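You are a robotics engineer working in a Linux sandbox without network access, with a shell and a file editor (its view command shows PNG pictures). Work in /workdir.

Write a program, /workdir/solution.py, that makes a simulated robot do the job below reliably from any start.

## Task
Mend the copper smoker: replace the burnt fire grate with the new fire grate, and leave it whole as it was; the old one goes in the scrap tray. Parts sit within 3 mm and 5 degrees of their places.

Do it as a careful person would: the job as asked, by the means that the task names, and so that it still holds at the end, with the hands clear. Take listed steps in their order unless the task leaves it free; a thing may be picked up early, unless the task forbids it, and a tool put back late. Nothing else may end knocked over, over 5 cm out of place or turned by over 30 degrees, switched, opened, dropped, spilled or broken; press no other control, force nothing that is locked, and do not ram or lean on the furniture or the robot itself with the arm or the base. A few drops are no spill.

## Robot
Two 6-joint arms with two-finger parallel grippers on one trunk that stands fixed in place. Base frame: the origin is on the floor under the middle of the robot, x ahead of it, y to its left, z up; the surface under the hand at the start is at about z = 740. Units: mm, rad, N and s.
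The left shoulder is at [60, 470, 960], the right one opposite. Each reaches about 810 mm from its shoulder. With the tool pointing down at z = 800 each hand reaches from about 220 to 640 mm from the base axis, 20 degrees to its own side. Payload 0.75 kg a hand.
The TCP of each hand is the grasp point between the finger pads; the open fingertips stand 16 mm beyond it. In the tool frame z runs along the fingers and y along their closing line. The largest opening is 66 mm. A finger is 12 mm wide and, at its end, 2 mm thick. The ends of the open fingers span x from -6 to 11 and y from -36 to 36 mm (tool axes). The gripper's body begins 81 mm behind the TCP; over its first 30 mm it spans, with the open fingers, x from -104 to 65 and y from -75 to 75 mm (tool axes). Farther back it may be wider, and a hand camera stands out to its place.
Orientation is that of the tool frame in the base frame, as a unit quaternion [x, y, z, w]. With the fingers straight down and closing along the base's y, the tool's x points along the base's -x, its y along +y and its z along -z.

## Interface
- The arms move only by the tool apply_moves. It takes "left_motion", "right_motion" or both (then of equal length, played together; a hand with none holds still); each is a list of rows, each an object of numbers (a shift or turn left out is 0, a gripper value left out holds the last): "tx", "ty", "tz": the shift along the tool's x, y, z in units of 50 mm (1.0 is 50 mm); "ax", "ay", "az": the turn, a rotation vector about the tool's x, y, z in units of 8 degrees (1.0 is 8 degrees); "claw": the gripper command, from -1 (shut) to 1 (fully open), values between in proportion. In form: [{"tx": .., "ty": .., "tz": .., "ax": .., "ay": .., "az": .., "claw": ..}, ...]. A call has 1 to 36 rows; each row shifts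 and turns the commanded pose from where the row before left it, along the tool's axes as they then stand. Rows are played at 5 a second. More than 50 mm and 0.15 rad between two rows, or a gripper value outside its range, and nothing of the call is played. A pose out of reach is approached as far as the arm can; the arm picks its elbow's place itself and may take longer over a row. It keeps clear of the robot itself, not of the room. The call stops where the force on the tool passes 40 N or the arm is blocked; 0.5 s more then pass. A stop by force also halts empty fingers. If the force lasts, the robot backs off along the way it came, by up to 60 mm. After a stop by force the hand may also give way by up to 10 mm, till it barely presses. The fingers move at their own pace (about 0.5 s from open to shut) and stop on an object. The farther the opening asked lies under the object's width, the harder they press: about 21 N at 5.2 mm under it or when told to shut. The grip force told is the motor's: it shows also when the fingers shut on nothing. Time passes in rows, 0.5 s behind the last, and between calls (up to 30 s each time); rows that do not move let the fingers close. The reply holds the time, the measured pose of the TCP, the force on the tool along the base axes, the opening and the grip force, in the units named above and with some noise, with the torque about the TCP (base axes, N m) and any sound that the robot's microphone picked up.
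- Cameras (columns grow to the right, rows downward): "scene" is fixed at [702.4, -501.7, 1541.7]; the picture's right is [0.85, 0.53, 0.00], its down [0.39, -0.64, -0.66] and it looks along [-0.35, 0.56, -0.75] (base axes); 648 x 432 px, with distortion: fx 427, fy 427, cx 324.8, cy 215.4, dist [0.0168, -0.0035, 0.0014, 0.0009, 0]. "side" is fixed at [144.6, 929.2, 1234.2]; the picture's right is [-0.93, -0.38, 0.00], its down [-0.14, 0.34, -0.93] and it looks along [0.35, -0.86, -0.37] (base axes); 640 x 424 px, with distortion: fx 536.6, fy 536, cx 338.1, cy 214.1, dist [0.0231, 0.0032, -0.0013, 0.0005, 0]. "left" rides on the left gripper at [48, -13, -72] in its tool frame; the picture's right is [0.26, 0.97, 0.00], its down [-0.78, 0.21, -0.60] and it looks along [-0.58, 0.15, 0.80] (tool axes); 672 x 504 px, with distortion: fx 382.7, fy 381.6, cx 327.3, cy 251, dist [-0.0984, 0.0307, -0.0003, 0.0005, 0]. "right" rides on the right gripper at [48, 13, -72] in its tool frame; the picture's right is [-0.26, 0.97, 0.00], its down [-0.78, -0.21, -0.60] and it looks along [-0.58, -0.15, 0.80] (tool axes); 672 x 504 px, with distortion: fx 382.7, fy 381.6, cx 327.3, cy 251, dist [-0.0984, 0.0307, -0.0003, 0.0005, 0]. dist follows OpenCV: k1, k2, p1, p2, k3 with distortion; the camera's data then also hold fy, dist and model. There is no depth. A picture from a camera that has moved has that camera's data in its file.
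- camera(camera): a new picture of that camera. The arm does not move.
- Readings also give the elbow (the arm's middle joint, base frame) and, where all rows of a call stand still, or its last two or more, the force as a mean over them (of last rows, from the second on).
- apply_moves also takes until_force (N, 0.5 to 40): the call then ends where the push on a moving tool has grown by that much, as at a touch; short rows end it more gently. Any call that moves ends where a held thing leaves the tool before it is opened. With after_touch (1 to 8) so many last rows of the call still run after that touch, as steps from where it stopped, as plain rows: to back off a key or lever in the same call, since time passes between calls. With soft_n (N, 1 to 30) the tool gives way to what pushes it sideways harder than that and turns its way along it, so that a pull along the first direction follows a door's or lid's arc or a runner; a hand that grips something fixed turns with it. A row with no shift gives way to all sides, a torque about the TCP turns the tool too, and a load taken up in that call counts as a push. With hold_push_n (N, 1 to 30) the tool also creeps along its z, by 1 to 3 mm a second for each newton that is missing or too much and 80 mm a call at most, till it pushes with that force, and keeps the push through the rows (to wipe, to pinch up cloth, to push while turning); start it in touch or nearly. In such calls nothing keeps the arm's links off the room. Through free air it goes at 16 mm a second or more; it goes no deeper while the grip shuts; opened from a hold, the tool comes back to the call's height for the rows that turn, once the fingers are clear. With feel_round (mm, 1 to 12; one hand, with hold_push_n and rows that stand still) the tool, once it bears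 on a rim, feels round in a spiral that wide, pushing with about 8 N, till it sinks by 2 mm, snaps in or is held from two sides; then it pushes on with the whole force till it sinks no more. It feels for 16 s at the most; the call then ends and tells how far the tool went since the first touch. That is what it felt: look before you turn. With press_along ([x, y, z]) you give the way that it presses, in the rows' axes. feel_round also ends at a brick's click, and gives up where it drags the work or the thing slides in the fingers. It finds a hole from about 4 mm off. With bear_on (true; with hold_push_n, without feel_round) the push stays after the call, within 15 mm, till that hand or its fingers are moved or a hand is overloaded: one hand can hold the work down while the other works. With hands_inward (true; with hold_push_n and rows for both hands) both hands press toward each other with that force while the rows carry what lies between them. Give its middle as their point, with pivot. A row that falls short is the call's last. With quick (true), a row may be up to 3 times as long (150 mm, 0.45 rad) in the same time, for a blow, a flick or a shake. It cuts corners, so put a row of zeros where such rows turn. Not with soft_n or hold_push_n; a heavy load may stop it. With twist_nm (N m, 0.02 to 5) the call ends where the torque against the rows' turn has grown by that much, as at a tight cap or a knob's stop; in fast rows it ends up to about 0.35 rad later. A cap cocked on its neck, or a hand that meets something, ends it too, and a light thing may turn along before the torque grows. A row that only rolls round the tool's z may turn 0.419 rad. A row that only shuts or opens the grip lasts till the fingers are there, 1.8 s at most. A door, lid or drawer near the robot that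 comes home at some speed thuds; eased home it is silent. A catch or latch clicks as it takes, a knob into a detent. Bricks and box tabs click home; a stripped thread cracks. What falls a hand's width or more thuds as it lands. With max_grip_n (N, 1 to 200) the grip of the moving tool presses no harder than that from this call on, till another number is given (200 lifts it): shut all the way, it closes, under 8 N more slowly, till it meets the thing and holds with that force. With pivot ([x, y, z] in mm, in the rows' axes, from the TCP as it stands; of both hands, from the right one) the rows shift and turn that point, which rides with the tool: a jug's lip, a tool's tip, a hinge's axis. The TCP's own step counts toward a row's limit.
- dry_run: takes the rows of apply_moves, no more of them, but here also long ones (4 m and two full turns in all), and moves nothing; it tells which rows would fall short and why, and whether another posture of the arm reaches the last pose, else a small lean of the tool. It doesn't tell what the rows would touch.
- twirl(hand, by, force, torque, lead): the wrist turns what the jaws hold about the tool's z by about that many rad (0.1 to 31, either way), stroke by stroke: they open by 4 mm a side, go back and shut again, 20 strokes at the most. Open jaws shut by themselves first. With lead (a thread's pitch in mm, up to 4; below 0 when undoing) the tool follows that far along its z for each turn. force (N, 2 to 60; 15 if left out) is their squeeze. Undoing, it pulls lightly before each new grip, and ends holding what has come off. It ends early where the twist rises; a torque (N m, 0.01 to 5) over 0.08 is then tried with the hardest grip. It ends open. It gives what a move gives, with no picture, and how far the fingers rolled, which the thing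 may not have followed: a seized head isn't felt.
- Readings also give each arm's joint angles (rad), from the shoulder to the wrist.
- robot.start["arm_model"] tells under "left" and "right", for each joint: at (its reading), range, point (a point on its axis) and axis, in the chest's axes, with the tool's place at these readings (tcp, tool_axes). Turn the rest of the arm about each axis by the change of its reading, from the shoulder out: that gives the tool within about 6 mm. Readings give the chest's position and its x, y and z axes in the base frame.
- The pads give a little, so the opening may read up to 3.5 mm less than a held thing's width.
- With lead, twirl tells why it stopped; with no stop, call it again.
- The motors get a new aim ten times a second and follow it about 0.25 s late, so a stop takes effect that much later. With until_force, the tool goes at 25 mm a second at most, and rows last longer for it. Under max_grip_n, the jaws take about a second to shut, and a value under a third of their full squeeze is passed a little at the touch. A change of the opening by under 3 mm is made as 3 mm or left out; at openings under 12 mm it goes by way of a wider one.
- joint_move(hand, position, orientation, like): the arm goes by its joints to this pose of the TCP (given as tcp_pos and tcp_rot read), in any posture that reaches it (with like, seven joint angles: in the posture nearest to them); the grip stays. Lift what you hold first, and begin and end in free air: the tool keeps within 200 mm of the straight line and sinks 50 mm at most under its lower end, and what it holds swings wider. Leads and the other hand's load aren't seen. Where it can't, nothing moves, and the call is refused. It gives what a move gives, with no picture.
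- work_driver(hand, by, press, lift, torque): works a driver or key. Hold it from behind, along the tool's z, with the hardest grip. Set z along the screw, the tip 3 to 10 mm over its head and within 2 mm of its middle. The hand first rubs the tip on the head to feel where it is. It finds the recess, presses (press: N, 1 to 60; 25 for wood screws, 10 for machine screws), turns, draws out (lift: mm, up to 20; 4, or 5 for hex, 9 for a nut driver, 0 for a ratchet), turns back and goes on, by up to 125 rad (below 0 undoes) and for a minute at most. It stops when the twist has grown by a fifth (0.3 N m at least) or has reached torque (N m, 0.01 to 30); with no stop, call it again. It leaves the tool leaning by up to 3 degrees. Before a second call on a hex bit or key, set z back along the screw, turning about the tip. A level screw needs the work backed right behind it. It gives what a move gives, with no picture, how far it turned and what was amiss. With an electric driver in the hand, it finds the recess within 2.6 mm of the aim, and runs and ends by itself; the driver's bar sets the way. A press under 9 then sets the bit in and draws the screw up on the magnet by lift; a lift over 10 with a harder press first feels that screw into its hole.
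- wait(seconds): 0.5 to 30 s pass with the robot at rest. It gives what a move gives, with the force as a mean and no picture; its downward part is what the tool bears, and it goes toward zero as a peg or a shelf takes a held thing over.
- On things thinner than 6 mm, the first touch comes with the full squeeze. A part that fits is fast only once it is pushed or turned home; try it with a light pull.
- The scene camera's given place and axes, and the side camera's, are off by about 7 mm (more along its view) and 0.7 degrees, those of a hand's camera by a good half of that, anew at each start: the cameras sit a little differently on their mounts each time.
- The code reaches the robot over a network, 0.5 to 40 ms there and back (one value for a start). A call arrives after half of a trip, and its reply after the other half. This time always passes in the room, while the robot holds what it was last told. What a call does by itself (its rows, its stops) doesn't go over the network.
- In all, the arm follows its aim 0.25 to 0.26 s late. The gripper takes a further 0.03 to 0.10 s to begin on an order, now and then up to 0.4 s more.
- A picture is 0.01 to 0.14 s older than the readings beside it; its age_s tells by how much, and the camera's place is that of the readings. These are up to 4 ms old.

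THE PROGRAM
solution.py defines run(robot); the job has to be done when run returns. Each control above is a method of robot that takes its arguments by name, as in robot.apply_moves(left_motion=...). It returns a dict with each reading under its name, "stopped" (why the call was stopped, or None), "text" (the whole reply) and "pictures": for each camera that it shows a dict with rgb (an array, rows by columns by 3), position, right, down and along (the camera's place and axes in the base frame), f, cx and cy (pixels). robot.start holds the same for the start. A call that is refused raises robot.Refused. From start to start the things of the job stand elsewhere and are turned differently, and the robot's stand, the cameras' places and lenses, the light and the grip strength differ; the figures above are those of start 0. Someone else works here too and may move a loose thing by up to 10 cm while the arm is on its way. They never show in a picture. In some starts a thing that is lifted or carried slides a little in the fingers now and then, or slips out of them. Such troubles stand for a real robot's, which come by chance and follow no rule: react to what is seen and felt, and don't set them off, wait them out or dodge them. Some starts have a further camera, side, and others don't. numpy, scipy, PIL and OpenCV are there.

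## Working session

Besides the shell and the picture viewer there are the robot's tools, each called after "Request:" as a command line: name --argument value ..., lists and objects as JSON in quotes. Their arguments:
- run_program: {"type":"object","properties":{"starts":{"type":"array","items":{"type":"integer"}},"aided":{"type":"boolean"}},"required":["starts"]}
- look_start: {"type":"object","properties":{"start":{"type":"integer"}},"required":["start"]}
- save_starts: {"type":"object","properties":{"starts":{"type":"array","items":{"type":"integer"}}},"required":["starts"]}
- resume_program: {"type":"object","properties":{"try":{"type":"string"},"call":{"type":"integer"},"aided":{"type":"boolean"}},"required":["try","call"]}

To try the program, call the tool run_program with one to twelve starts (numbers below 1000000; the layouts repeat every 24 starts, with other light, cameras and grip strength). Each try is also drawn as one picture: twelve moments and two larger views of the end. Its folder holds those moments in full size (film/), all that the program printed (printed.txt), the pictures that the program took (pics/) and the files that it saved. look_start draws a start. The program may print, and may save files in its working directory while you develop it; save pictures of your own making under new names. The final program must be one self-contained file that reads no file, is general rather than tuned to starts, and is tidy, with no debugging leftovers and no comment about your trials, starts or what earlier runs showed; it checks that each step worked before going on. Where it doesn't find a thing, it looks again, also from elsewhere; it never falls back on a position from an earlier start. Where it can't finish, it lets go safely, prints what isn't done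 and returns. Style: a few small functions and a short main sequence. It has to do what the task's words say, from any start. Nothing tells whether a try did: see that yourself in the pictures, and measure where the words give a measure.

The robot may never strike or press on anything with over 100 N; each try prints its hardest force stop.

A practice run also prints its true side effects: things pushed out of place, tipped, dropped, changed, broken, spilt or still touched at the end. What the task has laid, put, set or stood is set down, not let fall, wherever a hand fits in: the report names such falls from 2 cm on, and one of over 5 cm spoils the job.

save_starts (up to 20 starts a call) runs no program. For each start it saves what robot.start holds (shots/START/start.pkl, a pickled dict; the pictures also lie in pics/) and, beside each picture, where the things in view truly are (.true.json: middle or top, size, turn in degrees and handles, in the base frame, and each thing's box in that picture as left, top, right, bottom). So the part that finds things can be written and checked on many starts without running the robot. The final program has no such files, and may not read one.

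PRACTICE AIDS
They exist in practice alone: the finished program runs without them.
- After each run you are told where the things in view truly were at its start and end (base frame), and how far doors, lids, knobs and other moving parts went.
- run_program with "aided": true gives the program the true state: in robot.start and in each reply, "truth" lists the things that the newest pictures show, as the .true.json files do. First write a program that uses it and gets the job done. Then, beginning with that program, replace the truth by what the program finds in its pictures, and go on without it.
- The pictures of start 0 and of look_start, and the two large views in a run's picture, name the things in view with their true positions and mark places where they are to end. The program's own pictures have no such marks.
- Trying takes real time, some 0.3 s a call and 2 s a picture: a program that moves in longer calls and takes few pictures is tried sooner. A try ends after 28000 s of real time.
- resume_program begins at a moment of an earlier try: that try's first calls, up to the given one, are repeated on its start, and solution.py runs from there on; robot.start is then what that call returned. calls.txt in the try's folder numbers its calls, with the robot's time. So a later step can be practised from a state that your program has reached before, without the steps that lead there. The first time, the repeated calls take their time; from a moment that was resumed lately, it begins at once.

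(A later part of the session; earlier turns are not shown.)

```bash
cd /workdir
ls runs/088_start138/pics | wc -l; ls runs/088_start134/pics | wc -l; cat dev/g_plan.py
```

```text
446
438
from itertools import compress, islice, product, takewhile
from f_table import *


# ---------------------------------------------------------------- planning

MIDDLE = np.array([460, 50, TABLE])
AIMS = [0, 0, 1, 3, 5, 0, 2, 4, 6]
MARGIN = 15
HOVER, STAND_OFF = 34, 90
BELLOWS = grid([72, 103], [-28, 0, 28], [134])
TRAY_RIM = np.vstack([grid(np.linspace(-93, 93, 10), [-63, 63], [31]), grid([-93, 93], np.linspace(-42, 42, 5), [31])])
HOUSING = np.vstack([grid(np.linspace(-104, 65, 6), np.linspace(-75, 75, 6), [-81]), grid([-104, -20, 65], [-40, 40], [-120]),
                     grid([-35, 35], [-35, 35], [-160, -200, -235])])
STAND = (130, 0, -120)
LOW, HIGH = 45, 165
TURNS = np.radians([0, 12, -12, 25, -25, 50, -50, 75, -75, 100, -100, 125, -125, 150, -150])
LEANS = np.radians([0, 6, 12, 18, 24, 30, 36, -12, 42, 48, -24, 54, 60, -36, 66, 72])

# Ways to carry a thing, the easiest first: how high the arm must be able to lift it where it takes it and where it puts it,
# how many of the leans it may use at the smoker and elsewhere, in how many moves, and whether the hand may come very close to things.
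Ease = namedtuple("Ease", "lifts smoker_leans leans moves snug", defaults=[False])
EASES = [Ease((HIGH, HIGH), 4, 4, 2), Ease((LOW, HIGH), 4, 14, 2), Ease((LOW, LOW), 4, 14, 3), Ease((LOW, LOW), 8, 14, 3),
         Ease((LOW, LOW), 8, 16, 3, snug=True)]


def hand_hull(arm, opening=66):
    """Points on the wrist, the gripper's body, its camera and the roots of its fingers, in the tool's axes.

    The gripper's body is cross-shaped. Unless the arm is to work snugly, the whole box round it is kept free."""
    housing = HOUSING[np.abs(HOUSING[:, :2]).min(1) <= 40] if arm.snug else HOUSING
    fingers = np.array([(15, 15, -14), (-10, 3, -10), (-18, 5, -34), (25, 45, -52), (-26, 45, -52)]) + [0, opening / 2, 0]
    camera = [54, -13 * arm.sign, -80] + 24 * unit(grid([0, 1], [-1, 0, 1], [0, 1]))
    return np.vstack([housing, camera, fingers, fingers * [1, -1, 1]])


def grasp(arm, grip, lean):
    """A thing's pose in the tool's axes when it is taken with this grip and lean."""
    tool = frame(UP * grip.height, hand_axes(0, lean)) @ frame(-PAD - [0, grip.aside * arm.sign, 0])
    return np.linalg.inv(tool)


def hand_for(hold, place, heading, height=None):
    """The tool's pose that has a thing, held so, upright at this place or at this height over it."""
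    return frame([*place[:2], place[2] if height is None else height], turn(UP * heading)) @ np.linalg.inv(hold)


class Bench:
    """What is known of the table and of what stands on it."""

    def __init__(self, arms, views, landmarks):
        self.arms, self.ear, self.things = arms, arms[0].ear, make_things()
        self.body, self.old, self.new, *self.layers = self.things
        self.bare, (self.tray, red) = bare_table(views), find_tray(pooled([redness(view) for view in views]))
        self.first = [(view.eye, *from_above(view, TABLE + 15)) for view in views]
        top, anywhere = self.layers[-1], frame(MIDDLE)
        self.new.pose, new_share = self.new.search(views[::2], anywhere, (260, 400))
        top.pose, top_share = top.search(views[::2], shifted(anywhere, UP * top.seat), (260, 400))
        for thing in (self.body, self.old, *self.layers):
            thing.pose, thing.site = frame([*top.place[:2], TABLE + thing.seat]), "smoker"
        self.new.site, self.busy, self.misses, self.searches = "table", arms[0], 0, 0
        marks = landmarks[landmarks[:, 2] > TABLE + 15]
        marks = marks[(np.linalg.norm(marks[:, None] - marks, axis=2) < 30).sum(1) > 3]
        self.marks = marks[(level(marks, top.place) > 135) & (level(marks, self.new.place) > 55) & (level(marks, self.tray[:3, 3]) > 125)]
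        self.bellows = find_bellows(views, self.body.place)
        self.complete = min(new_share, top_share, red) > 0.5

    @property
    def aim(self):
        """Where a load is steered: to the smoker's middle, or round about it once the load has sat on an edge."""
        way = AIMS[self.misses % len(AIMS)]
        return self.body.place + turn(UP * way * np.pi / 3) @ [1.6 * bool(way), 0, 0]

    def near(self, thing):
        """The other things that may hide it."""
        return [t for t in self.things if t is not thing and level(t.place, thing.place) < 280]

    def nearest(self, place):
        """The arms, the one nearer to this place first."""
        return sorted(self.arms, key=lambda arm: level(arm.chain.shoulder, place))

    def stack(self):
        loads = [arm.load for arm in self.arms]
        return [t for t in self.things if self.in_smoker(t.place) and t.site not in ("lost", "lying") and t not in loads]

    def ground(self, thing):
        """What the thing is in or over, and the height at which it rests there."""
        if self.in_smoker(thing.place):
            return "smoker", TABLE + (thing.perch or thing.seat)
        return ("tray", TABLE + 4) if self.in_tray(thing.place) else ("table", TABLE)

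    def site_of(self, thing):
        """Says where a thing stands properly: in the smoker, in the tray or on the table; else it is askew."""
        site, floor = self.ground(thing)
        if site == "smoker" and thing is self.layers[-1]:
            return site if self.ear.latched else "askew"
        play = 2 + 0.2 * max(thing.tries, 1) if thing in self.layers else 4
        centred = site != "smoker" or level(thing.place, self.body.place) < play and not thing.perch
        return site if centred and abs(thing.place[2] - floor) < 5.5 and thing.pose[2, 2] > np.cos(0.06) else "askew"

    def next_step(self):
        """The thing to be moved next and its target; None when the job is done."""
        for thing in self.things:
            if thing.site == "lying":
                return thing, "upright"
        wanted = [self.new, *self.layers] if self.old.site == "tray" else []
        good = list(takewhile(lambda thing: thing.site == "smoker", wanted))
        if wanted and good == wanted:
            return None
        due = wanted[len(good)] if wanted else self.old
        wrong = [thing for thing in self.stack()[1:] if thing not in good]
        if wrong and wrong != [due]:
            return wrong[-1], "table"
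        return due, "smoker" if wanted else "tray"

    def posts(self, but=None):
        """All obstacles as upright cylinders (x, y, radius, top), except a carried thing."""
        shift = self.body.place - self.bellows[:3, 3]
        posts = [(*p[:2], 23 + min(0.7 * np.linalg.norm(shift), 50), p[2]) for p in carry(self.bellows, BELLOWS) + shift]
        posts += [(*p[:2], 17, p[2]) for p in carry(self.tray, TRAY_RIM)]
        for thing in self.things:
            if thing is not but:
                slack = 0 if thing.pose[2, 2] > 0.99 else thing.radius
                posts += [(*p[:2], r, p[2] + slack) for r, p in zip(thing.outline[:, 0], carry(thing.pose, thing.outline[:, 1:] * UP))]
        return np.vstack([posts, np.c_[self.marks[:, :2], np.full(len(self.marks), 12), self.marks[:, 2] + 15]])

    def in_smoker(self, place):
        return level(place, self.body.place) < 30

    def in_tray(self, place):
        return (np.abs(carry(np.linalg.inv(self.tray), place)[:2]) < [75, 45]).all()

    def heading(self, arm, thing, place, hold, lift=LOW):
        """A heading with which the arm can grip the thing at this place and lift its foot that high; None if there is none.

        On the smoker, the top is held along the bellows if it can be, so that a pull does not tip the smoker."""
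        posts = self.posts(thing)
        posts = posts[level(posts, place) > 30]
        lift = thing.gates[0] + MARGIN if self.in_smoker(place) else lift
        turns = list(TURNS if arm.load else TURNS[:7])
        if thing is self.layers[-1] and self.in_smoker(place):
            turns.insert(0, (heading_of(self.bellows) - arm.bearing(place)) % np.pi - np.pi / 2)
        for heading in arm.bearing(place) + np.array(turns):
            pose = hand_for(hold, place, heading)
            hull = carry(pose, hand_hull(arm))
            if min(clearance(arm, hull, posts), hull[:, 2].min() - TABLE) > (4 if arm.snug else 10) and all(
                    arm.reaches(shifted(pose, UP * up)) for up in (-10, max(TABLE + lift - place[2], HOVER + 5))):
                return heading
        return None

    def lean(self, arm, thing, places, ease):
        """The least lean that serves the arm where it takes the thing and where it puts it; None if there is none."""
        for lean in LEANS[:ease.smoker_leans if any(map(self.in_smoker, places)) else ease.leans]:
            if all(self.heading(arm, thing, place, grasp(arm, thing.grip, lean), lift) is not None for place, lift in zip(places, ease.lifts)):
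                return lean
        return None

    def spots(self, thing, arms):
        """Bare places where the thing can stand, the handiest for these arms first."""
        cells, posts = CELLS[::4, ::4].reshape(-1, 2), self.posts(thing)
        room = np.minimum(self.bare[::4, ::4].ravel(), (level(cells[:, None], posts) - posts[:, 2]).min(1)) - thing.radius
        elbow_room = np.minimum(room, level(cells, self.body.place) - 105 - thing.radius)
        away = np.array([level(cells, arm.chain.shoulder) for arm in arms])
        cost = 0.3 * level(cells, thing.place) + 1.6 * np.maximum(away, 440).max(0) - np.interp(elbow_room, [-50, 55, 110], [0, 315, 400])
        fit = (room > 15) & (away.min(0) > 250) & (away.max(0) < 720)
        return peaks(np.insert(cells[fit], 2, TABLE, axis=1), -cost[fit], 20, 40)

    def goals(self, thing, target):
        if target == "smoker":
            return [self.body.place + UP * thing.seat]
        return [carry(self.tray, [along, 0, 0]) for along in (0, -25, 25)] if target == "tray" else []

    def first_move(self, thing, source, goals, ease, moves):
        """The arm, lean and place for the first of so many moves to a goal, or to any spot if there is no goal; else None."""
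        for arm in [arm for arm in self.nearest(source) if self.lean(arm, thing, [source], ease) is not None]:
            if moves == 1:
                places = goals or self.spots(thing, [arm])
            elif moves == 2:
                places = self.spots(thing, [arm, self.nearest(goals[0])[0]])
            else:
                places = self.spots(thing, [arm])[:3]
            for place in places:
                lean = self.lean(arm, thing, [source, place], ease)
                if lean is not None and (moves == 1 or self.first_move(thing, place, goals, ease, moves - 1)):
                    return arm, lean, place
        return None

    def plan(self, thing, target):
        """Which arm carries the thing next, with what lean, and where to: the target, or a spot on the way."""
        goals = self.goals(thing, target)
        for ease in EASES:
            for arm in self.arms:
                arm.snug = ease.snug
            if goals and all(self.lean(arm, thing, [goal], ease) is None for arm, goal in product(self.arms, goals)):
                continue
            for moves in range(ease.moves if goals else 1):
                move = self.first_move(thing, thing.place, goals, ease, moves + 1)
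                if move:
                    return move
        raise Impasse(f"no arm can carry the {thing.name} to the {target}")


def pinches(bench, arm, thing, pose, grip):
    """Ways to take a thing that lies so, each as its merit, the hand's pose and the hold, without regard to reach."""
    hull, tips = hand_hull(arm, grip.opening), grid([-1, 9], np.array([-0.5, 0.5]) * (grip.opening + 5), [16])
    posts, downward = bench.posts(thing), np.arctan2(-pose[2, 1], -pose[2, 0])
    tilt = np.degrees(np.arccos((pose @ frame(0, turn(UP * downward)) @ grip.axes)[2, 2]))
    for way, slant, spin in product((-1, 1), range(0, 65, 8), range(-36, 37, 9)):
        if grip.aside and tilt - slant > 50:
            continue
        spun, about = (frame(0, turn(UP * angle)) for angle in (downward + np.radians(spin), np.radians(90 - 90 * way)))
        hand = pose @ spun @ grip.axes @ about @ np.linalg.inv(grasp(arm, grip, way * np.radians(tilt - slant)))
        shallow = max(TABLE + 1.5 - carry(hand, tips)[:, 2].min(), 0) / -hand[2, 2]
        hand = shifted(hand, -hand[:3, 2] * shallow)
        body, whole = (np.vstack([carry(hand, points - UP * back) for back in (0, HOVER / 2, HOVER)]) for points in (hull, np.vstack([hull, tips])))
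        room = min(clearance(arm, whole, posts), body[:, 2].min() - TABLE, thing.distance(carry(np.linalg.inv(pose), body)).min() + 2)
        stands = grip is not thing.grip or carry(np.linalg.inv(pose) @ hand, hull)[:, 2].min() > 12
        if room > 2 and shallow < 5.5 and stands:
            yield 3 * min(room, 12) - abs(slant - 32) / 2 - abs(spin) / 2 - 2 * shallow + 5 * way, hand, np.linalg.inv(hand) @ pose @ spun @ about


def can_lift(arm, hand):
    """Whether the arm can come down to this pose along the fingers, and go up from it."""
    back = -HOVER * hand[:3, 2]
    return all(arm.reaches(shifted(hand, shift)) for shift in (0, back, back + UP * STAND_OFF, UP * STAND_OFF))


def raisings(bench, thing, pose, grip):
    """Each arm, hand's pose and hold with which a thing that lies so can be lifted, the best first."""
    ways = [(merit, arm, hand, hold) for arm in bench.arms if level(arm.chain.shoulder, pose[:3, 3]) < 850
            for merit, hand, hold in pinches(bench, arm, thing, pose, grip)]
    return (way[1:] for way in sorted(ways, key=lambda way: -way[0]) if can_lift(*way[1:3]))


def turning(bench, thing):
    """How to lift a lying thing by a tail, and the hand's pose that then lays it down with its head easy to get at."""
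    ways = ((tail, *way) for tail in thing.tails for way in islice(raisings(bench, thing, thing.pose, tail), 0, 30, 10))
    for tail, arm, hand, hold in ways:
        for place, angle in product(bench.spots(thing, [arm])[:8], TURNS):
            laid = frame(place * [1, 1, 0], turn(UP * angle)) @ shifted(hand, -thing.middle * [1, 1, 0])
            room = clearance(arm, carry(laid, np.vstack([hand_hull(arm), carry(hold, thing.hull)])), bench.posts(thing))
            if room > MARGIN and can_lift(arm, laid) and any(raisings(bench, thing, laid @ hold, thing.grip)):
                return (tail, arm, hand, hold), laid
    raise Impasse(f"no hand can get at the fallen {thing.name}")


def clearance(arm, points, posts):
    """How far these points keep from the posts and from the robot's own stand."""
    stand = (points - arm.chain.shoulder - STAND)[:, ::2].max(1)
    return min(np.maximum(level(points[:, None], posts) - posts[:, 2], points[:, 2:] - posts[:, 3]).min(), stand.min())


def room_at(bench, arm, poses):
    """The least clearance of the hand and its load at these poses."""
    ends = carry(arm.hold, arm.load.hull) if arm.load else grid([4], [-36, -12, 12, 36], [16])
    points, posts = np.vstack([hand_hull(arm), ends]), bench.posts(arm.load)
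    return min(min(clearance(arm, p, posts), p[:, 2].min() - TABLE) for p in (carry(pose, points) for pose in poses))


def room_for(bench, arm, a, b=None):
    """The same at one pose, or on the straight line to another."""
    return room_at(bench, arm, [a] if b is None else [between(a, b, s) for s in np.linspace(0, 1, int(np.linalg.norm(gap(a, b)[:3]) / 15) + 3)])


def drawn_in(arm, pose):
    """The pose, drawn toward the shoulder as far as is needed to reach it."""
    inward = unit((arm.chain.shoulder - pose[:3, 3]) * [1, 1, 0])
    return next((p for p in (shifted(pose, inward * d) for d in (*range(0, 300, 15), -30, -60)) if arm.reaches(p)), None)


def freed(bench, arm, pose):
    """The nearest pose, higher or closer, that is in reach and clear of everything."""
    for up in range(0, 300, 15):
        near = drawn_in(arm, shifted(pose, UP * up))
        if near is not None and room_for(bench, arm, near) > MARGIN:
            return near
    raise Trouble(f"the {arm.side} hand has no room near {pose[:3, 3].round()}")


def direct_ways(bench, arm, goal, first, last):
    """Poses that lead straight to the goal, or up, over and down to it, the lowest way first."""
    start = arm.pose
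    if level(start[:3, 3], goal[:3, 3]) < 130 and room_for(bench, arm, start, goal) > max(min(first, last), 3):
        yield [goal]
    for height in np.arange(max(start[2, 3], goal[2, 3]), 1160, 15):
        up, over = (drawn_in(arm, shifted(pose, UP * (height - pose[2, 3]))) for pose in (start, goal))
        if up is not None and over is not None and all(room_for(bench, arm, a, b) > need for a, b, need in
                                                       ((up, over, MARGIN), (start, up, first), (over, goal, last))):
            yield [up, over, goal]


def detour(bench, arm, goal, need):
    """Joint angles along some free way to the goal, found by growing random ways from both ends; None if there is none."""
    def sweep(a, b):
        return [a + (b - a) * share for share in eased(np.abs(b - a)[:3].sum() / 0.04, np.abs(b - a).sum() / 0.1)]

    def free(a, b):
        return room_at(bench, arm, [arm.build.tool(q) for q in sweep(a, b)]) > need

    def shortest(stops):
        last = next(k for k in range(len(stops) - 1, 0, -1) if k == 1 or free(stops[0], stops[k]))
        return sweep(stops[0], stops[last]) + (shortest(stops[last:]) if stops[last + 1:] else [])

    if not arm.reaches(goal):
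        return None
    trees, random = [[[arm.q]], [[arm.posture(goal)]]], np.random.default_rng(0)
    for count in range(600):
        stray = random.normal([0, 0, 0.7, 0, 0, 0], [1, 1, 1, 0.001, 0.001, 0.002]) * (20 + count % 5 * 25)
        pose = nudged(between(arm.pose, goal, np.clip(random.uniform(-0.3, 1.3), 0, 1)), stray)
        via = arm.posture(pose)
        if via is not None and pose[0, 3] > 240 and room_for(bench, arm, pose) > MARGIN:
            ways = [min(tree, key=lambda way: np.abs(way[-1] - via).sum()) + [via] for tree in trees]
            joined = [free(*way[-2:]) for way in ways]
            if all(joined):
                return shortest(ways[0] + ways[1][-2::-1])
            for tree, way in compress(zip(trees, ways), joined):
                tree.append(way)
    return None


def travel(bench, arm, goal, step=25, **options):
    """Goes to the goal by a way that keeps clear of everything."""
    first, last = (min(MARGIN, room_for(bench, arm, pose) - 1) for pose in (arm.pose, goal))
    lines = (arm.line(poses, step) for poses in direct_ways(bench, arm, goal, first, last))
    path = next(filter(None, lines), None)
    if path is None and first < 3:
        arm.go(freed(bench, arm, arm.pose), step=7)
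        first = MARGIN
    path = path or detour(bench, arm, goal, max(min(first, last, 10) - 1, 1))
    if path is None:
        raise Trouble(f"the {arm.side} arm has no way to {goal[:3, 3].round()}")
    arm.follow(path, **options)
```

View /workdir/runs/088_start138/film.png

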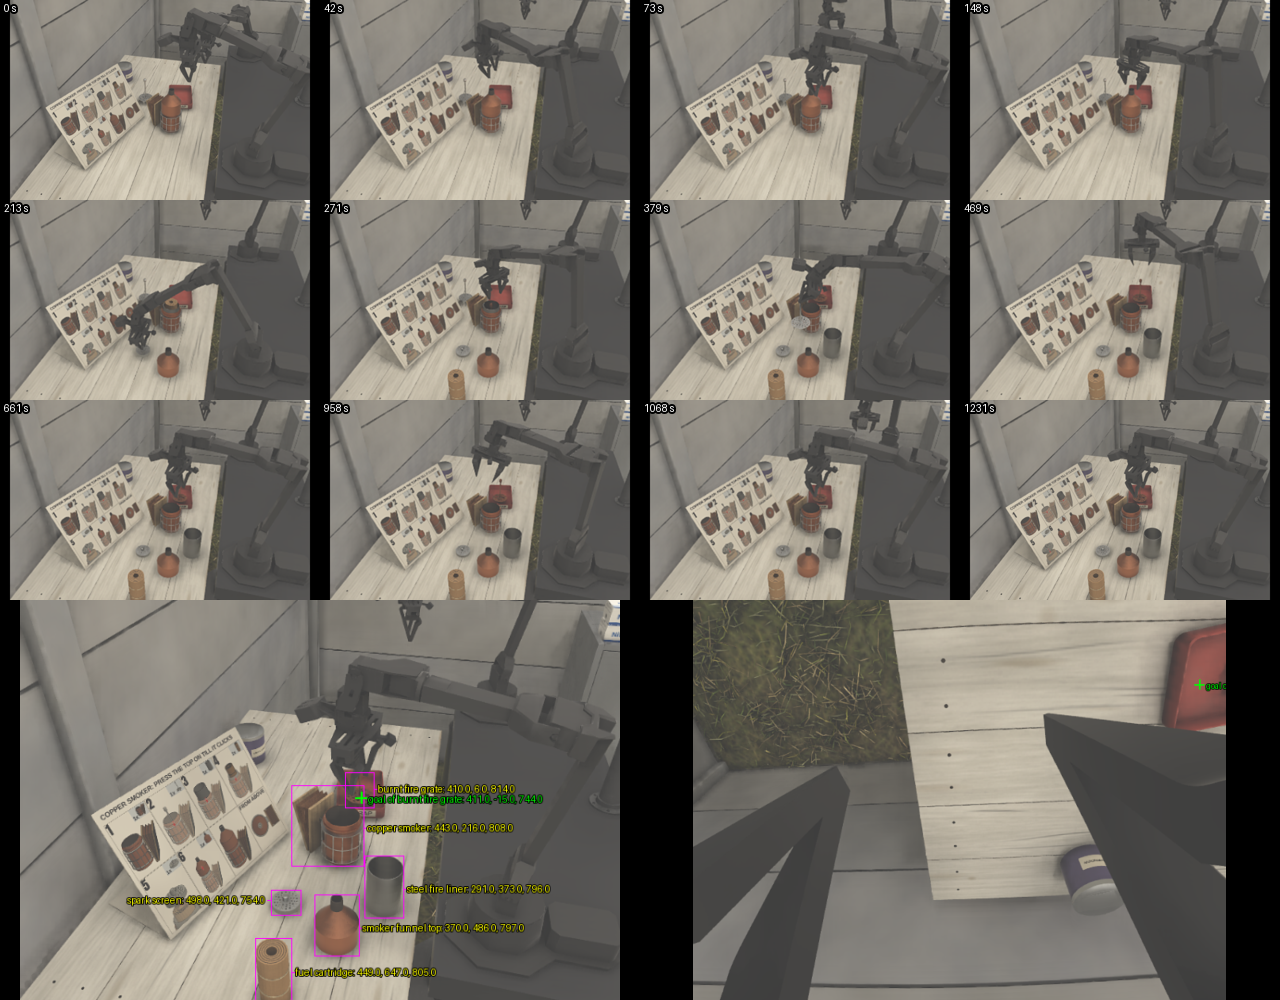

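View /workdir/runs/088_start134/film.png

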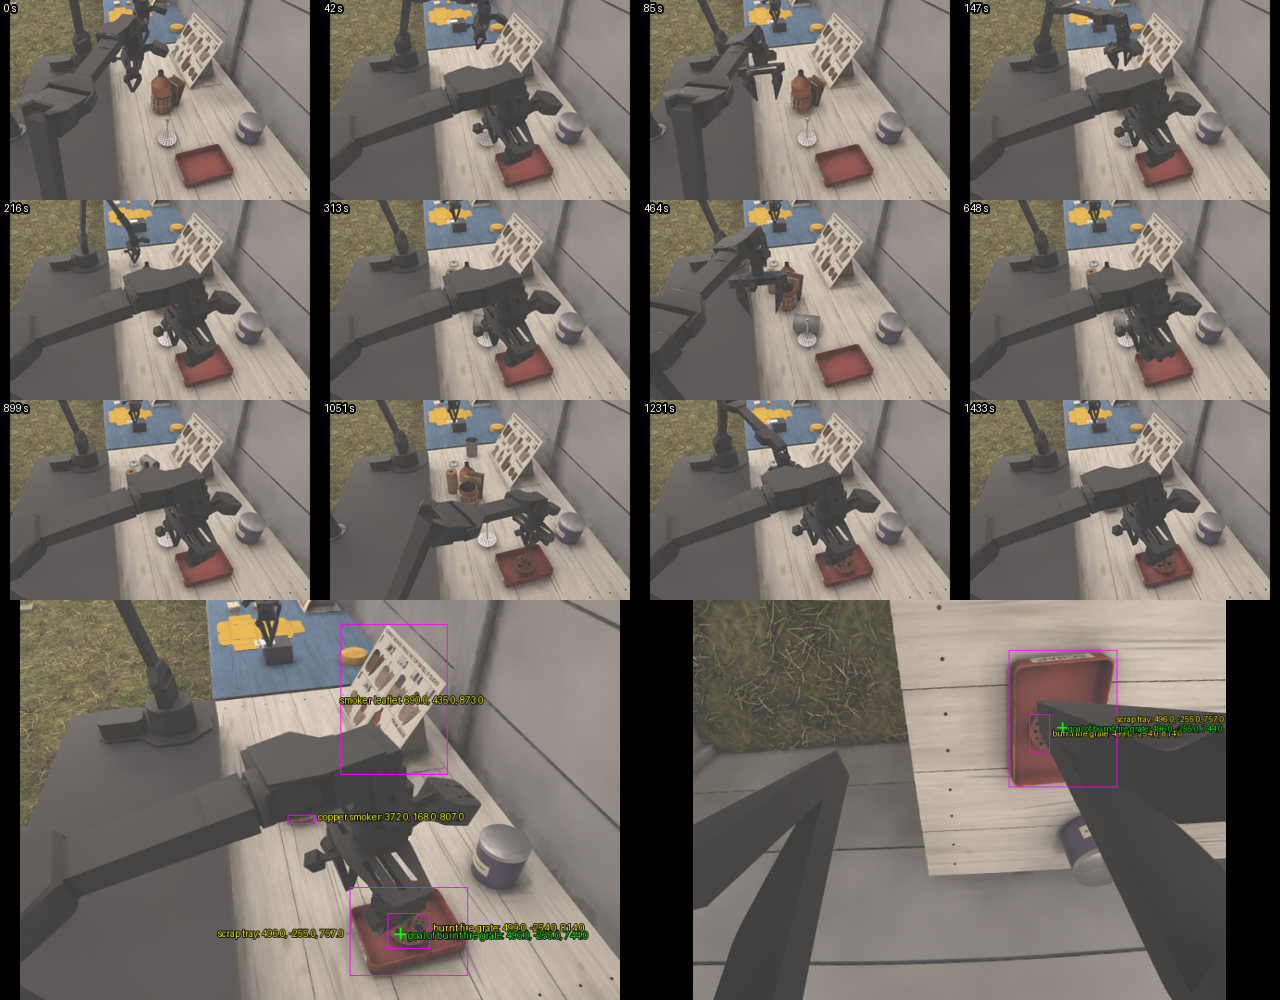

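```bash
cd /workdir && cat dev/f_table.py; grep -n "SURVEY\|RISES" dev/[a-i]_*.py | grep -v c_cal_old; sed -n 1,400p dev/d_arm.py
```

```text
from e_part import *


# ---------------------------------------------------------------- the table

CELL = 4
CELLS = np.stack(np.meshgrid(np.arange(100, 860, CELL), np.arange(-700, 800, CELL), indexing="ij"), -1)


def from_above(view, height):
    """The picture laid on the level plane at this height, and which of its cells it shows."""
    points = np.concatenate([CELLS, np.full(CELLS.shape[:2] + (1,), height)], -1)
    pixels, rays = view.pixels(points), unit(points - view.eye)
    seen = (sample(view.free, pixels) > 0.99) & (rays @ view.pose[:3, 2] > 0.6) & (rays[..., 2] < -0.45)
    return sample(cv2.GaussianBlur(view.rgb, (0, 0), 1.5), pixels), seen


def bare_table(views):
    """For each cell, how far it is to the nearest one that is not bare table."""
    votes, count = np.zeros(CELLS.shape[:2]), np.zeros(CELLS.shape[:2])
    for view in views:
        colour, seen = from_above(view, TABLE)
        shade = np.log(cv2.medianBlur(colour, 5) + 5.0)
        usual = shade[seen & (shade[..., 1] >= np.median(shade[seen][:, 1]))]
        shade -= np.median(usual, axis=0)
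        votes += seen & (np.ptp(shade, axis=2) < 0.1) & (np.abs(shade[..., 1]) < 0.3)
        count += seen
    return cv2.distanceTransform(np.uint8(votes > 0.3 * count), cv2.DIST_L2, 5) * CELL


def redness(view, cover=None):
    """For each cell: 1 where the picture shows the tray's red, -1 where it shows something else than that or the cover."""
    colour, seen = from_above(view, TABLE + 25)
    if cover:
        into, points = np.linalg.inv(cover.pose), np.insert(CELLS[seen], 2, TABLE + 25, axis=1)
        seen[seen] = ~cover.hides(carry(into, points + 30 * unit(points - view.eye)), carry(into, view.eye))
    fingers = np.median(view.rgb[view.free < 0.5], axis=0)
    red, green, blue = np.moveaxis(colour / (fingers + 0.1), -1, 0)
    return np.float32(seen * np.where((red > 1.28 * green) & (green - blue < 0.2 * (red - green)), 1, -1))


def pooled(votes):
    return np.sum(votes, axis=0) / np.maximum(np.abs(votes).sum(0), 1)


def changes(first, views):
    """For each cell: up to 1 where the views differ from the first ones taken from the same places, down to -1 where they agree."""
    votes = []
    for eye, before, seen_before in first:
        colour, seen = from_above(min(views, key=lambda view: np.linalg.norm(view.eye - eye)), TABLE + 15)
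        change, seen = np.log((colour + 10.0) / (before + 10.0)), seen & seen_before
        votes.append(seen * np.where(np.abs(change - np.median(change[seen], axis=0)).max(2) > 0.12, 1, -1))
    return pooled(votes)


def tray_share(votes, tray):
    """How red the cells are that a tray with this pose covers."""
    return votes[(np.abs((CELLS - tray[:2, 3]) @ tray[:2, :2]) < [95, 65]).all(-1)].mean()


def find_tray(votes):
    """The pose of the middle of the tray's floor, and how red the cells are that it covers."""
    square = np.stack(np.meshgrid(*[np.arange(-30, 31) * CELL] * 2, indexing="ij"), -1)
    best = (-np.inf,)
    for angle in np.radians(np.arange(0, 180, 5)):
        inside = np.float32((np.abs(square @ turn(UP * angle)[:2, :2]) < [95, 65]).all(-1))
        score = cv2.GaussianBlur(cv2.filter2D(votes, -1, inside / inside.sum()), (0, 0), 1)
        best = max(best, (score.max(), angle, *CELLS.reshape(-1, 2)[score.argmax()]))
    return frame([*best[2:], TABLE + 4], turn(UP * best[1])), best[0]


def find_bellows(views, foot):
    """The pose at the smoker's foot whose x points to the bellows, from the upper edges of their two boards."""
    edges = np.vstack([grid([x], np.linspace(-40, 40, 12), [z]) for x, z in ((56, 135), (62, 135), (112, 131), (118, 131))])
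    spins = turn(UP * np.radians(np.arange(0, 360, 2))[:, None])
    points = foot + edges @ spins.transpose(0, 2, 1)
    return frame(foot, spins[sum(view.evidence(points, spins[:, None, :, 1], 2.25)[0].sum(1) for view in views).argmax()])
dev/d_arm.py:231:SURVEY = [(290, -8, 1075, -15, -22, 0), (370, 4, 1060, 15, -2, 8), (330, 22, 1070, -35, -16, 0), (370, 30, 1050, 45, -14, 14),
dev/d_arm.py:234:RISES = (0, -12, 8)
dev/d_arm.py:248:        for pose in lookouts(arm, SURVEY, rise):
dev/h_job.py:136:    views, rise = [], RISES[bench.searches % len(RISES)]
dev/h_job.py:141:        for pose in lookouts(arm, SURVEY + CLOSE_BY, rise):
dev/i_main.py:10:    for rise in RISES:
from c_cal import *
import re


# ---------------------------------------------------------------- arms

LOG = []  #dbg
STRETCHED = 0.42
WRIST = (0, 0, -200)
STIFFNESS = np.array([50, 130, 200, 10, 40, 10]) * 1000.0


class Trouble(Exception):
    """A step that did not work."""


class Impasse(Trouble):
    """A step that there seems to be no way to do."""


# Pictures that show too little to compute with end in one of the latter two.
MISHAPS = (Trouble, ValueError, IndexError)


def between(a, b, share):
    return nudged(a, gap(b, a) * share)


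def eased(*steps):
    """Shares of a way, for rows that begin and end gently and are at most one of these steps long."""
    count = int(max(steps) * 1.3) + 1
    even = np.arange(1, count + 1) / count
    return even - 0.3 * np.sin(2 * np.pi * even) / (2 * np.pi)


class Friction:
    """How far each joint trails its aim when it runs either way; learnt as the arm moves."""

    def __init__(self):
        self.state = np.radians([[0, 0.22], [-1.0, 0.9], [-0.22, 0.4], [0, 0.18], [0, 0.35], [0, 0.25]])
        self.cover = np.array([np.diag(np.square([w, w]) * 0.2) for w in self.state[:, 1]])

    @property
    def band(self):
        return self.state[:, 0] + np.array([[-1], [1]]) * self.state[:, 1]

    def learn(self, lag, way, travel):
        for j, (_, width) in enumerate(self.state):
            self.cover[j] += np.diag([0.06, 0.02]) * width ** 2 * (0.1 + travel)
            if way[j]:
                row = np.array([1, way[j]])
                gain = self.cover[j] @ row / (row @ self.cover[j] @ row + 0.0015 ** 2)
                self.state[j] += gain * np.clip(lag[j] - row @ self.state[j], -0.01, 0.01)
                self.cover[j] -= np.outer(gain, row @ self.cover[j])
        self.state[:, 1] = np.maximum(self.state[:, 1], 0.001)


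class Ear:
    """Follows the catch of the smoker's top by its sounds: it pops when it opens and snaps when it takes."""
    latched = True

    def hear(self, reply):
        for sound in re.findall("pop|snap|click", str(reply.get("heard"))):
            self.latched = sound != "pop"
        return reply


class Arm:
    """One arm, moved in true coordinates. It tracks the joint angles last commanded, `aim`.

    `load` is the thing that it carries with the grip `pinch`, and `hold` that thing's pose in the tool's axes."""
    load, pinch, hold, snug = None, None, None, False

    def __init__(self, robot, side, ear):
        self.robot, self.side, self.ear, self.sign = robot, side, ear, 1 if side == "left" else -1
        start = robot.start
        self.chain = Chain(start["arm_model"][side], frame(start["chest position"], np.transpose(start["chest axes"])))
        self.note(start)
        self.mount = np.linalg.inv(self.reading) @ camera_pose(start["pictures"][side])
        self.build, self.friction = Build(self.chain, self.mount), Friction()
        self.anchor()

    def note(self, reply):
        self.reply = self.ear.hear(reply)
        q = np.array(reply[self.side + "_joint angles"])[JOINTS]
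        self.reading = frame(reply[self.side + "_tcp_pos"], self.chain.forward(q)[0][:3, :3])
        exact = self.chain.inverse(self.reading, q)
        self.q = q if exact is None else exact
        self.width = reply[self.side + "_gripper_width"]
        self.force = np.array(reply[self.side + "_ft_force"])
        if self.load:
            self.load.pose = self.pose @ self.hold
            if self.width < 0.3 * self.pinch.width or "left the tool" in str(reply["stopped"]):
                lost, self.load, self.aim = self.load, None, self.q
                print('SLIP', lost.name, lost.place.round(), reply['clock'])  #dbg
                raise Trouble(f"the {lost.name} slipped out of the fingers")

    @property
    def pose(self):
        return self.build.tool(self.q)

    def anchor(self):
        """Commands a known pose, so that rows can be counted from it. Needs free air."""
        self.aim = self.q + self.friction.state[:, 0]
        pose = self.chain.forward(self.aim)[0]
        self.note(self.robot.joint_move(hand=self.side, position=pose[:3, 3].tolist(), like=np.insert(self.aim, 2, 0).tolist(),
                                        orientation=Rotation.from_matrix(pose[:3, :3]).as_quat().tolist()))

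    def joints_for(self, pose, near=None, bend=STRETCHED):
        """The readings at which the tool truly has this pose; None if it is out of reach."""
        if np.linalg.norm(carry(pose, WRIST) - self.chain.shoulder) > 620:
            return None
        q = self.q if near is None else near
        true = self.chain.inverse(shifted(pose, -UP * self.build.error[14]), q)
        if true is None:
            return None
        q = true - self.build.offsets(true, self.build.error)
        return q if self.allows(q, bend) else None

    def joints_at(self, pose):
        """The same for a pose close by that has to be reached, if need be with a straighter elbow."""
        q = self.joints_for(pose, bend=0.3)
        if q is None:
            raise Trouble(f"the {self.side} arm cannot reach {pose[:3, 3].round()}")
        return q

    def allows(self, q, bend):
        """Whether these joint angles keep off the joints' ends, and off a straight elbow or wrist."""
        return (np.abs(q - self.chain.range.mean(1)) < np.ptp(self.chain.range, axis=1) / 2 - 0.06).all() and q[2] > bend and q[4] > 0.15

    def posture(self, pose):
        """The readings for this pose in the arm's usual posture, however it stands now."""
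        return self.joints_for(pose, np.array([-self.sign * self.bearing(pose[:3, 3]), 0.4, 1.4, 0, 1.2, 0]))

    def reaches(self, pose):
        return self.posture(pose) is not None

    def play(self, aims, claw=None, rest=1, **options):
        """Sends joint aims as rows."""
        aims = list(aims) + [aims[-1]] * rest
        q0 = self.q  #dbg
        for first in range(0, len(aims), 36):
            poses = [self.chain.forward(q)[0] for q in [self.aim] + aims[first:first + 36]]
            steps = [np.linalg.inv(a) @ b for a, b in zip(poses, poses[1:])]
            rows = [dict(zip(("tx", "ty", "tz", "ax", "ay", "az"),
                             np.r_[s[:3, 3] / 50, np.degrees(turn_of(s[:3, :3])) / 8].round(6).tolist())) for s in steps]
            if claw is not None:
                rows[0]["claw"] = float(claw)
            self.note(self.robot.apply_moves(**{self.side + "_motion": rows}, **options))
            if self.reply["stopped"]:
                self.aim = self.q
                raise Trouble(f"the {self.side} arm was {self.reply['stopped'].split(';')[0]}")
            self.aim = aims[first:first + 36][-1]
        LOG.append((self.side, q0, np.array(aims), self.q, self.force, self.width, self.friction.band, self.reply[self.side + '_ft_torque']))  #dbg

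    def line(self, poses, step):
        """Joint angles along straight lines through the poses; None if they leave the arm's reach."""
        path = [self.q]
        for a, b in zip([self.pose, *poses], poses):
            for share in eased(np.linalg.norm(gap(b, a)[:3]) / step, np.linalg.norm(gap(b, a)[3:]) / 0.08):
                path.append(self.joints_for(between(a, b, share), path[-1], min(0.3, self.q[2] - 0.05)))
                if path[-1] is None:
                    return None
        return path[1:]

    def follow(self, path, free=True, **options):
        """Runs through these joint angles, with aims that lead by what friction holds back."""
        before, aims, lag, run = self.q, [], self.aim - self.q, np.zeros(6)
        for q, change in zip(path, np.diff([before, *path], axis=0)):
            lag = np.clip(lag + 10 * change, *self.friction.band)
            run = np.where(run * change > 0, run, 0) + change
            aims.append(q + lag)
        self.play(aims, **options)
        if free:
            self.friction.learn(self.aim - self.q, np.sign(run) * (np.abs(run) > 0.008), np.abs(self.q - before)[1:3].sum())

    def go(self, *poses, step=25, **options):
        path = self.line(poses, step)
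        if path is None:
            raise Trouble(f"the {self.side} arm cannot reach {poses[-1][:3, 3].round()}")
        self.follow(path, **options)

    def settle(self, pose, point=(0, 0, 0), within=1.0, tries=4):
        """Creeps till a point that rides with the tool is where this pose puts it."""
        goal = self.joints_at(pose)
        for _ in range(tries):
            miss = carry(pose, point) - carry(self.pose, point)
            if np.linalg.norm(miss * [1, 1, 0.5]) < within:
                break
            short, lag, band = goal - self.q, self.aim - self.q, self.friction.band
            edge = np.where(short > 0, np.maximum(band[1] - 0.001, lag), np.minimum(band[0] + 0.001, lag))
            self.play([np.where(np.abs(short) > 0.001, goal + edge, self.aim)])

    def strain(self, pose, force):
        """The aim that pulls up or presses down at this pose: as far past it as the soft joints give under that force."""
        q = self.joints_at(pose)
        give = self.chain.forward(q)[1][2] * force / STIFFNESS
        return q + np.where(give > 0, *self.friction.band[::-1]) + give

    def grip(self, width, then=(), **options):
        """Sets the fingers, and goes on to these aims without a pause."""
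        self.play([self.aim, *then], claw=np.clip(width / 33 - 1, -1, 1), rest=3, **options)

    def look(self):
        picture = self.ear.hear(self.robot.camera(camera=self.side))["pictures"][self.side]
        return self.view_of(picture, self.q, self.width)

    def view_of(self, picture, near, width):
        q = self.chain.inverse(camera_pose(picture) @ np.linalg.inv(self.mount), near)
        q = near if q is None else q
        view = View(picture, self.build.camera(q))
        view.build, view.q, view.tool = self.build, q, self.build.tool(q)
        finger_shadow(view, view.tool, width)
        return view

    def bearing(self, point):
        x, y = np.asarray(point)[:2] - self.chain.shoulder[:2]
        return np.arctan2(y, x)

    def around(self, reach, bearing, height, heading=0, lean=0, roll=0):
        """A pose given from the shoulder, in mm and degrees; bearing and heading count toward the other arm."""
        bearing, heading, lean, roll = np.radians([-self.sign * bearing, -self.sign * (bearing + heading), lean, self.sign * roll])
        place = self.chain.shoulder[:2] + reach * np.array([np.cos(bearing), np.sin(bearing)])
        return frame([*place, height], hand_axes(heading, lean) @ turn([roll, 0, 0]))

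    @property
    def home(self):
        return self.around(300, 12, 1090)


SURVEY = [(290, -8, 1075, -15, -22, 0), (370, 4, 1060, 15, -2, 8), (330, 22, 1070, -35, -16, 0), (370, 30, 1050, 45, -14, 14),
          (320, 50, 1080, -30, -22, -10), (420, 55, 1045, -50, -6, 12), (400, 62, 1040, 5, -20, -14), (470, 45, 1060, 30, 0, 0),
          (440, 35, 1050, -25, -8, 0), (300, 40, 1045, 15, -4, 10), (390, 22, 1090, 75, -8, -12), (310, 45, 1130, -5, -18, 0)]
RISES = (0, -12, 8)


def lookouts(arm, places, rise):
    """The poses at these places of a survey, as far as they are in reach."""
    return filter(arm.reaches, [shifted(arm.around(*place), UP * rise) for place in places])


def survey(arms, rise=0):
    """Looks over the table with both hands and learns from the pictures how the arms truly are."""
    views = []
    for arm, other in (arms, arms[::-1]):
        other.go(other.home)
        shots = []
        for pose in lookouts(arm, SURVEY, rise):
            arm.go(pose, step=30, rest=2)
            shots.append((arm.robot.camera(camera=arm.side)["pictures"][arm.side], arm.q, arm.reading))
        mounts = np.array([np.linalg.inv(reading) @ camera_pose(picture) for picture, _, reading in shots]).mean(0)
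        arm.mount = frame(mounts[:3, 3], mounts[:3, :3])
        arm.build.seat = camera_seat([picture for picture, _, _ in shots], arm.mount)
        views += [arm.view_of(picture, q, arm.width) for picture, q, _ in shots]
    return views, calibrate(views, [arm.build for arm in arms])
```

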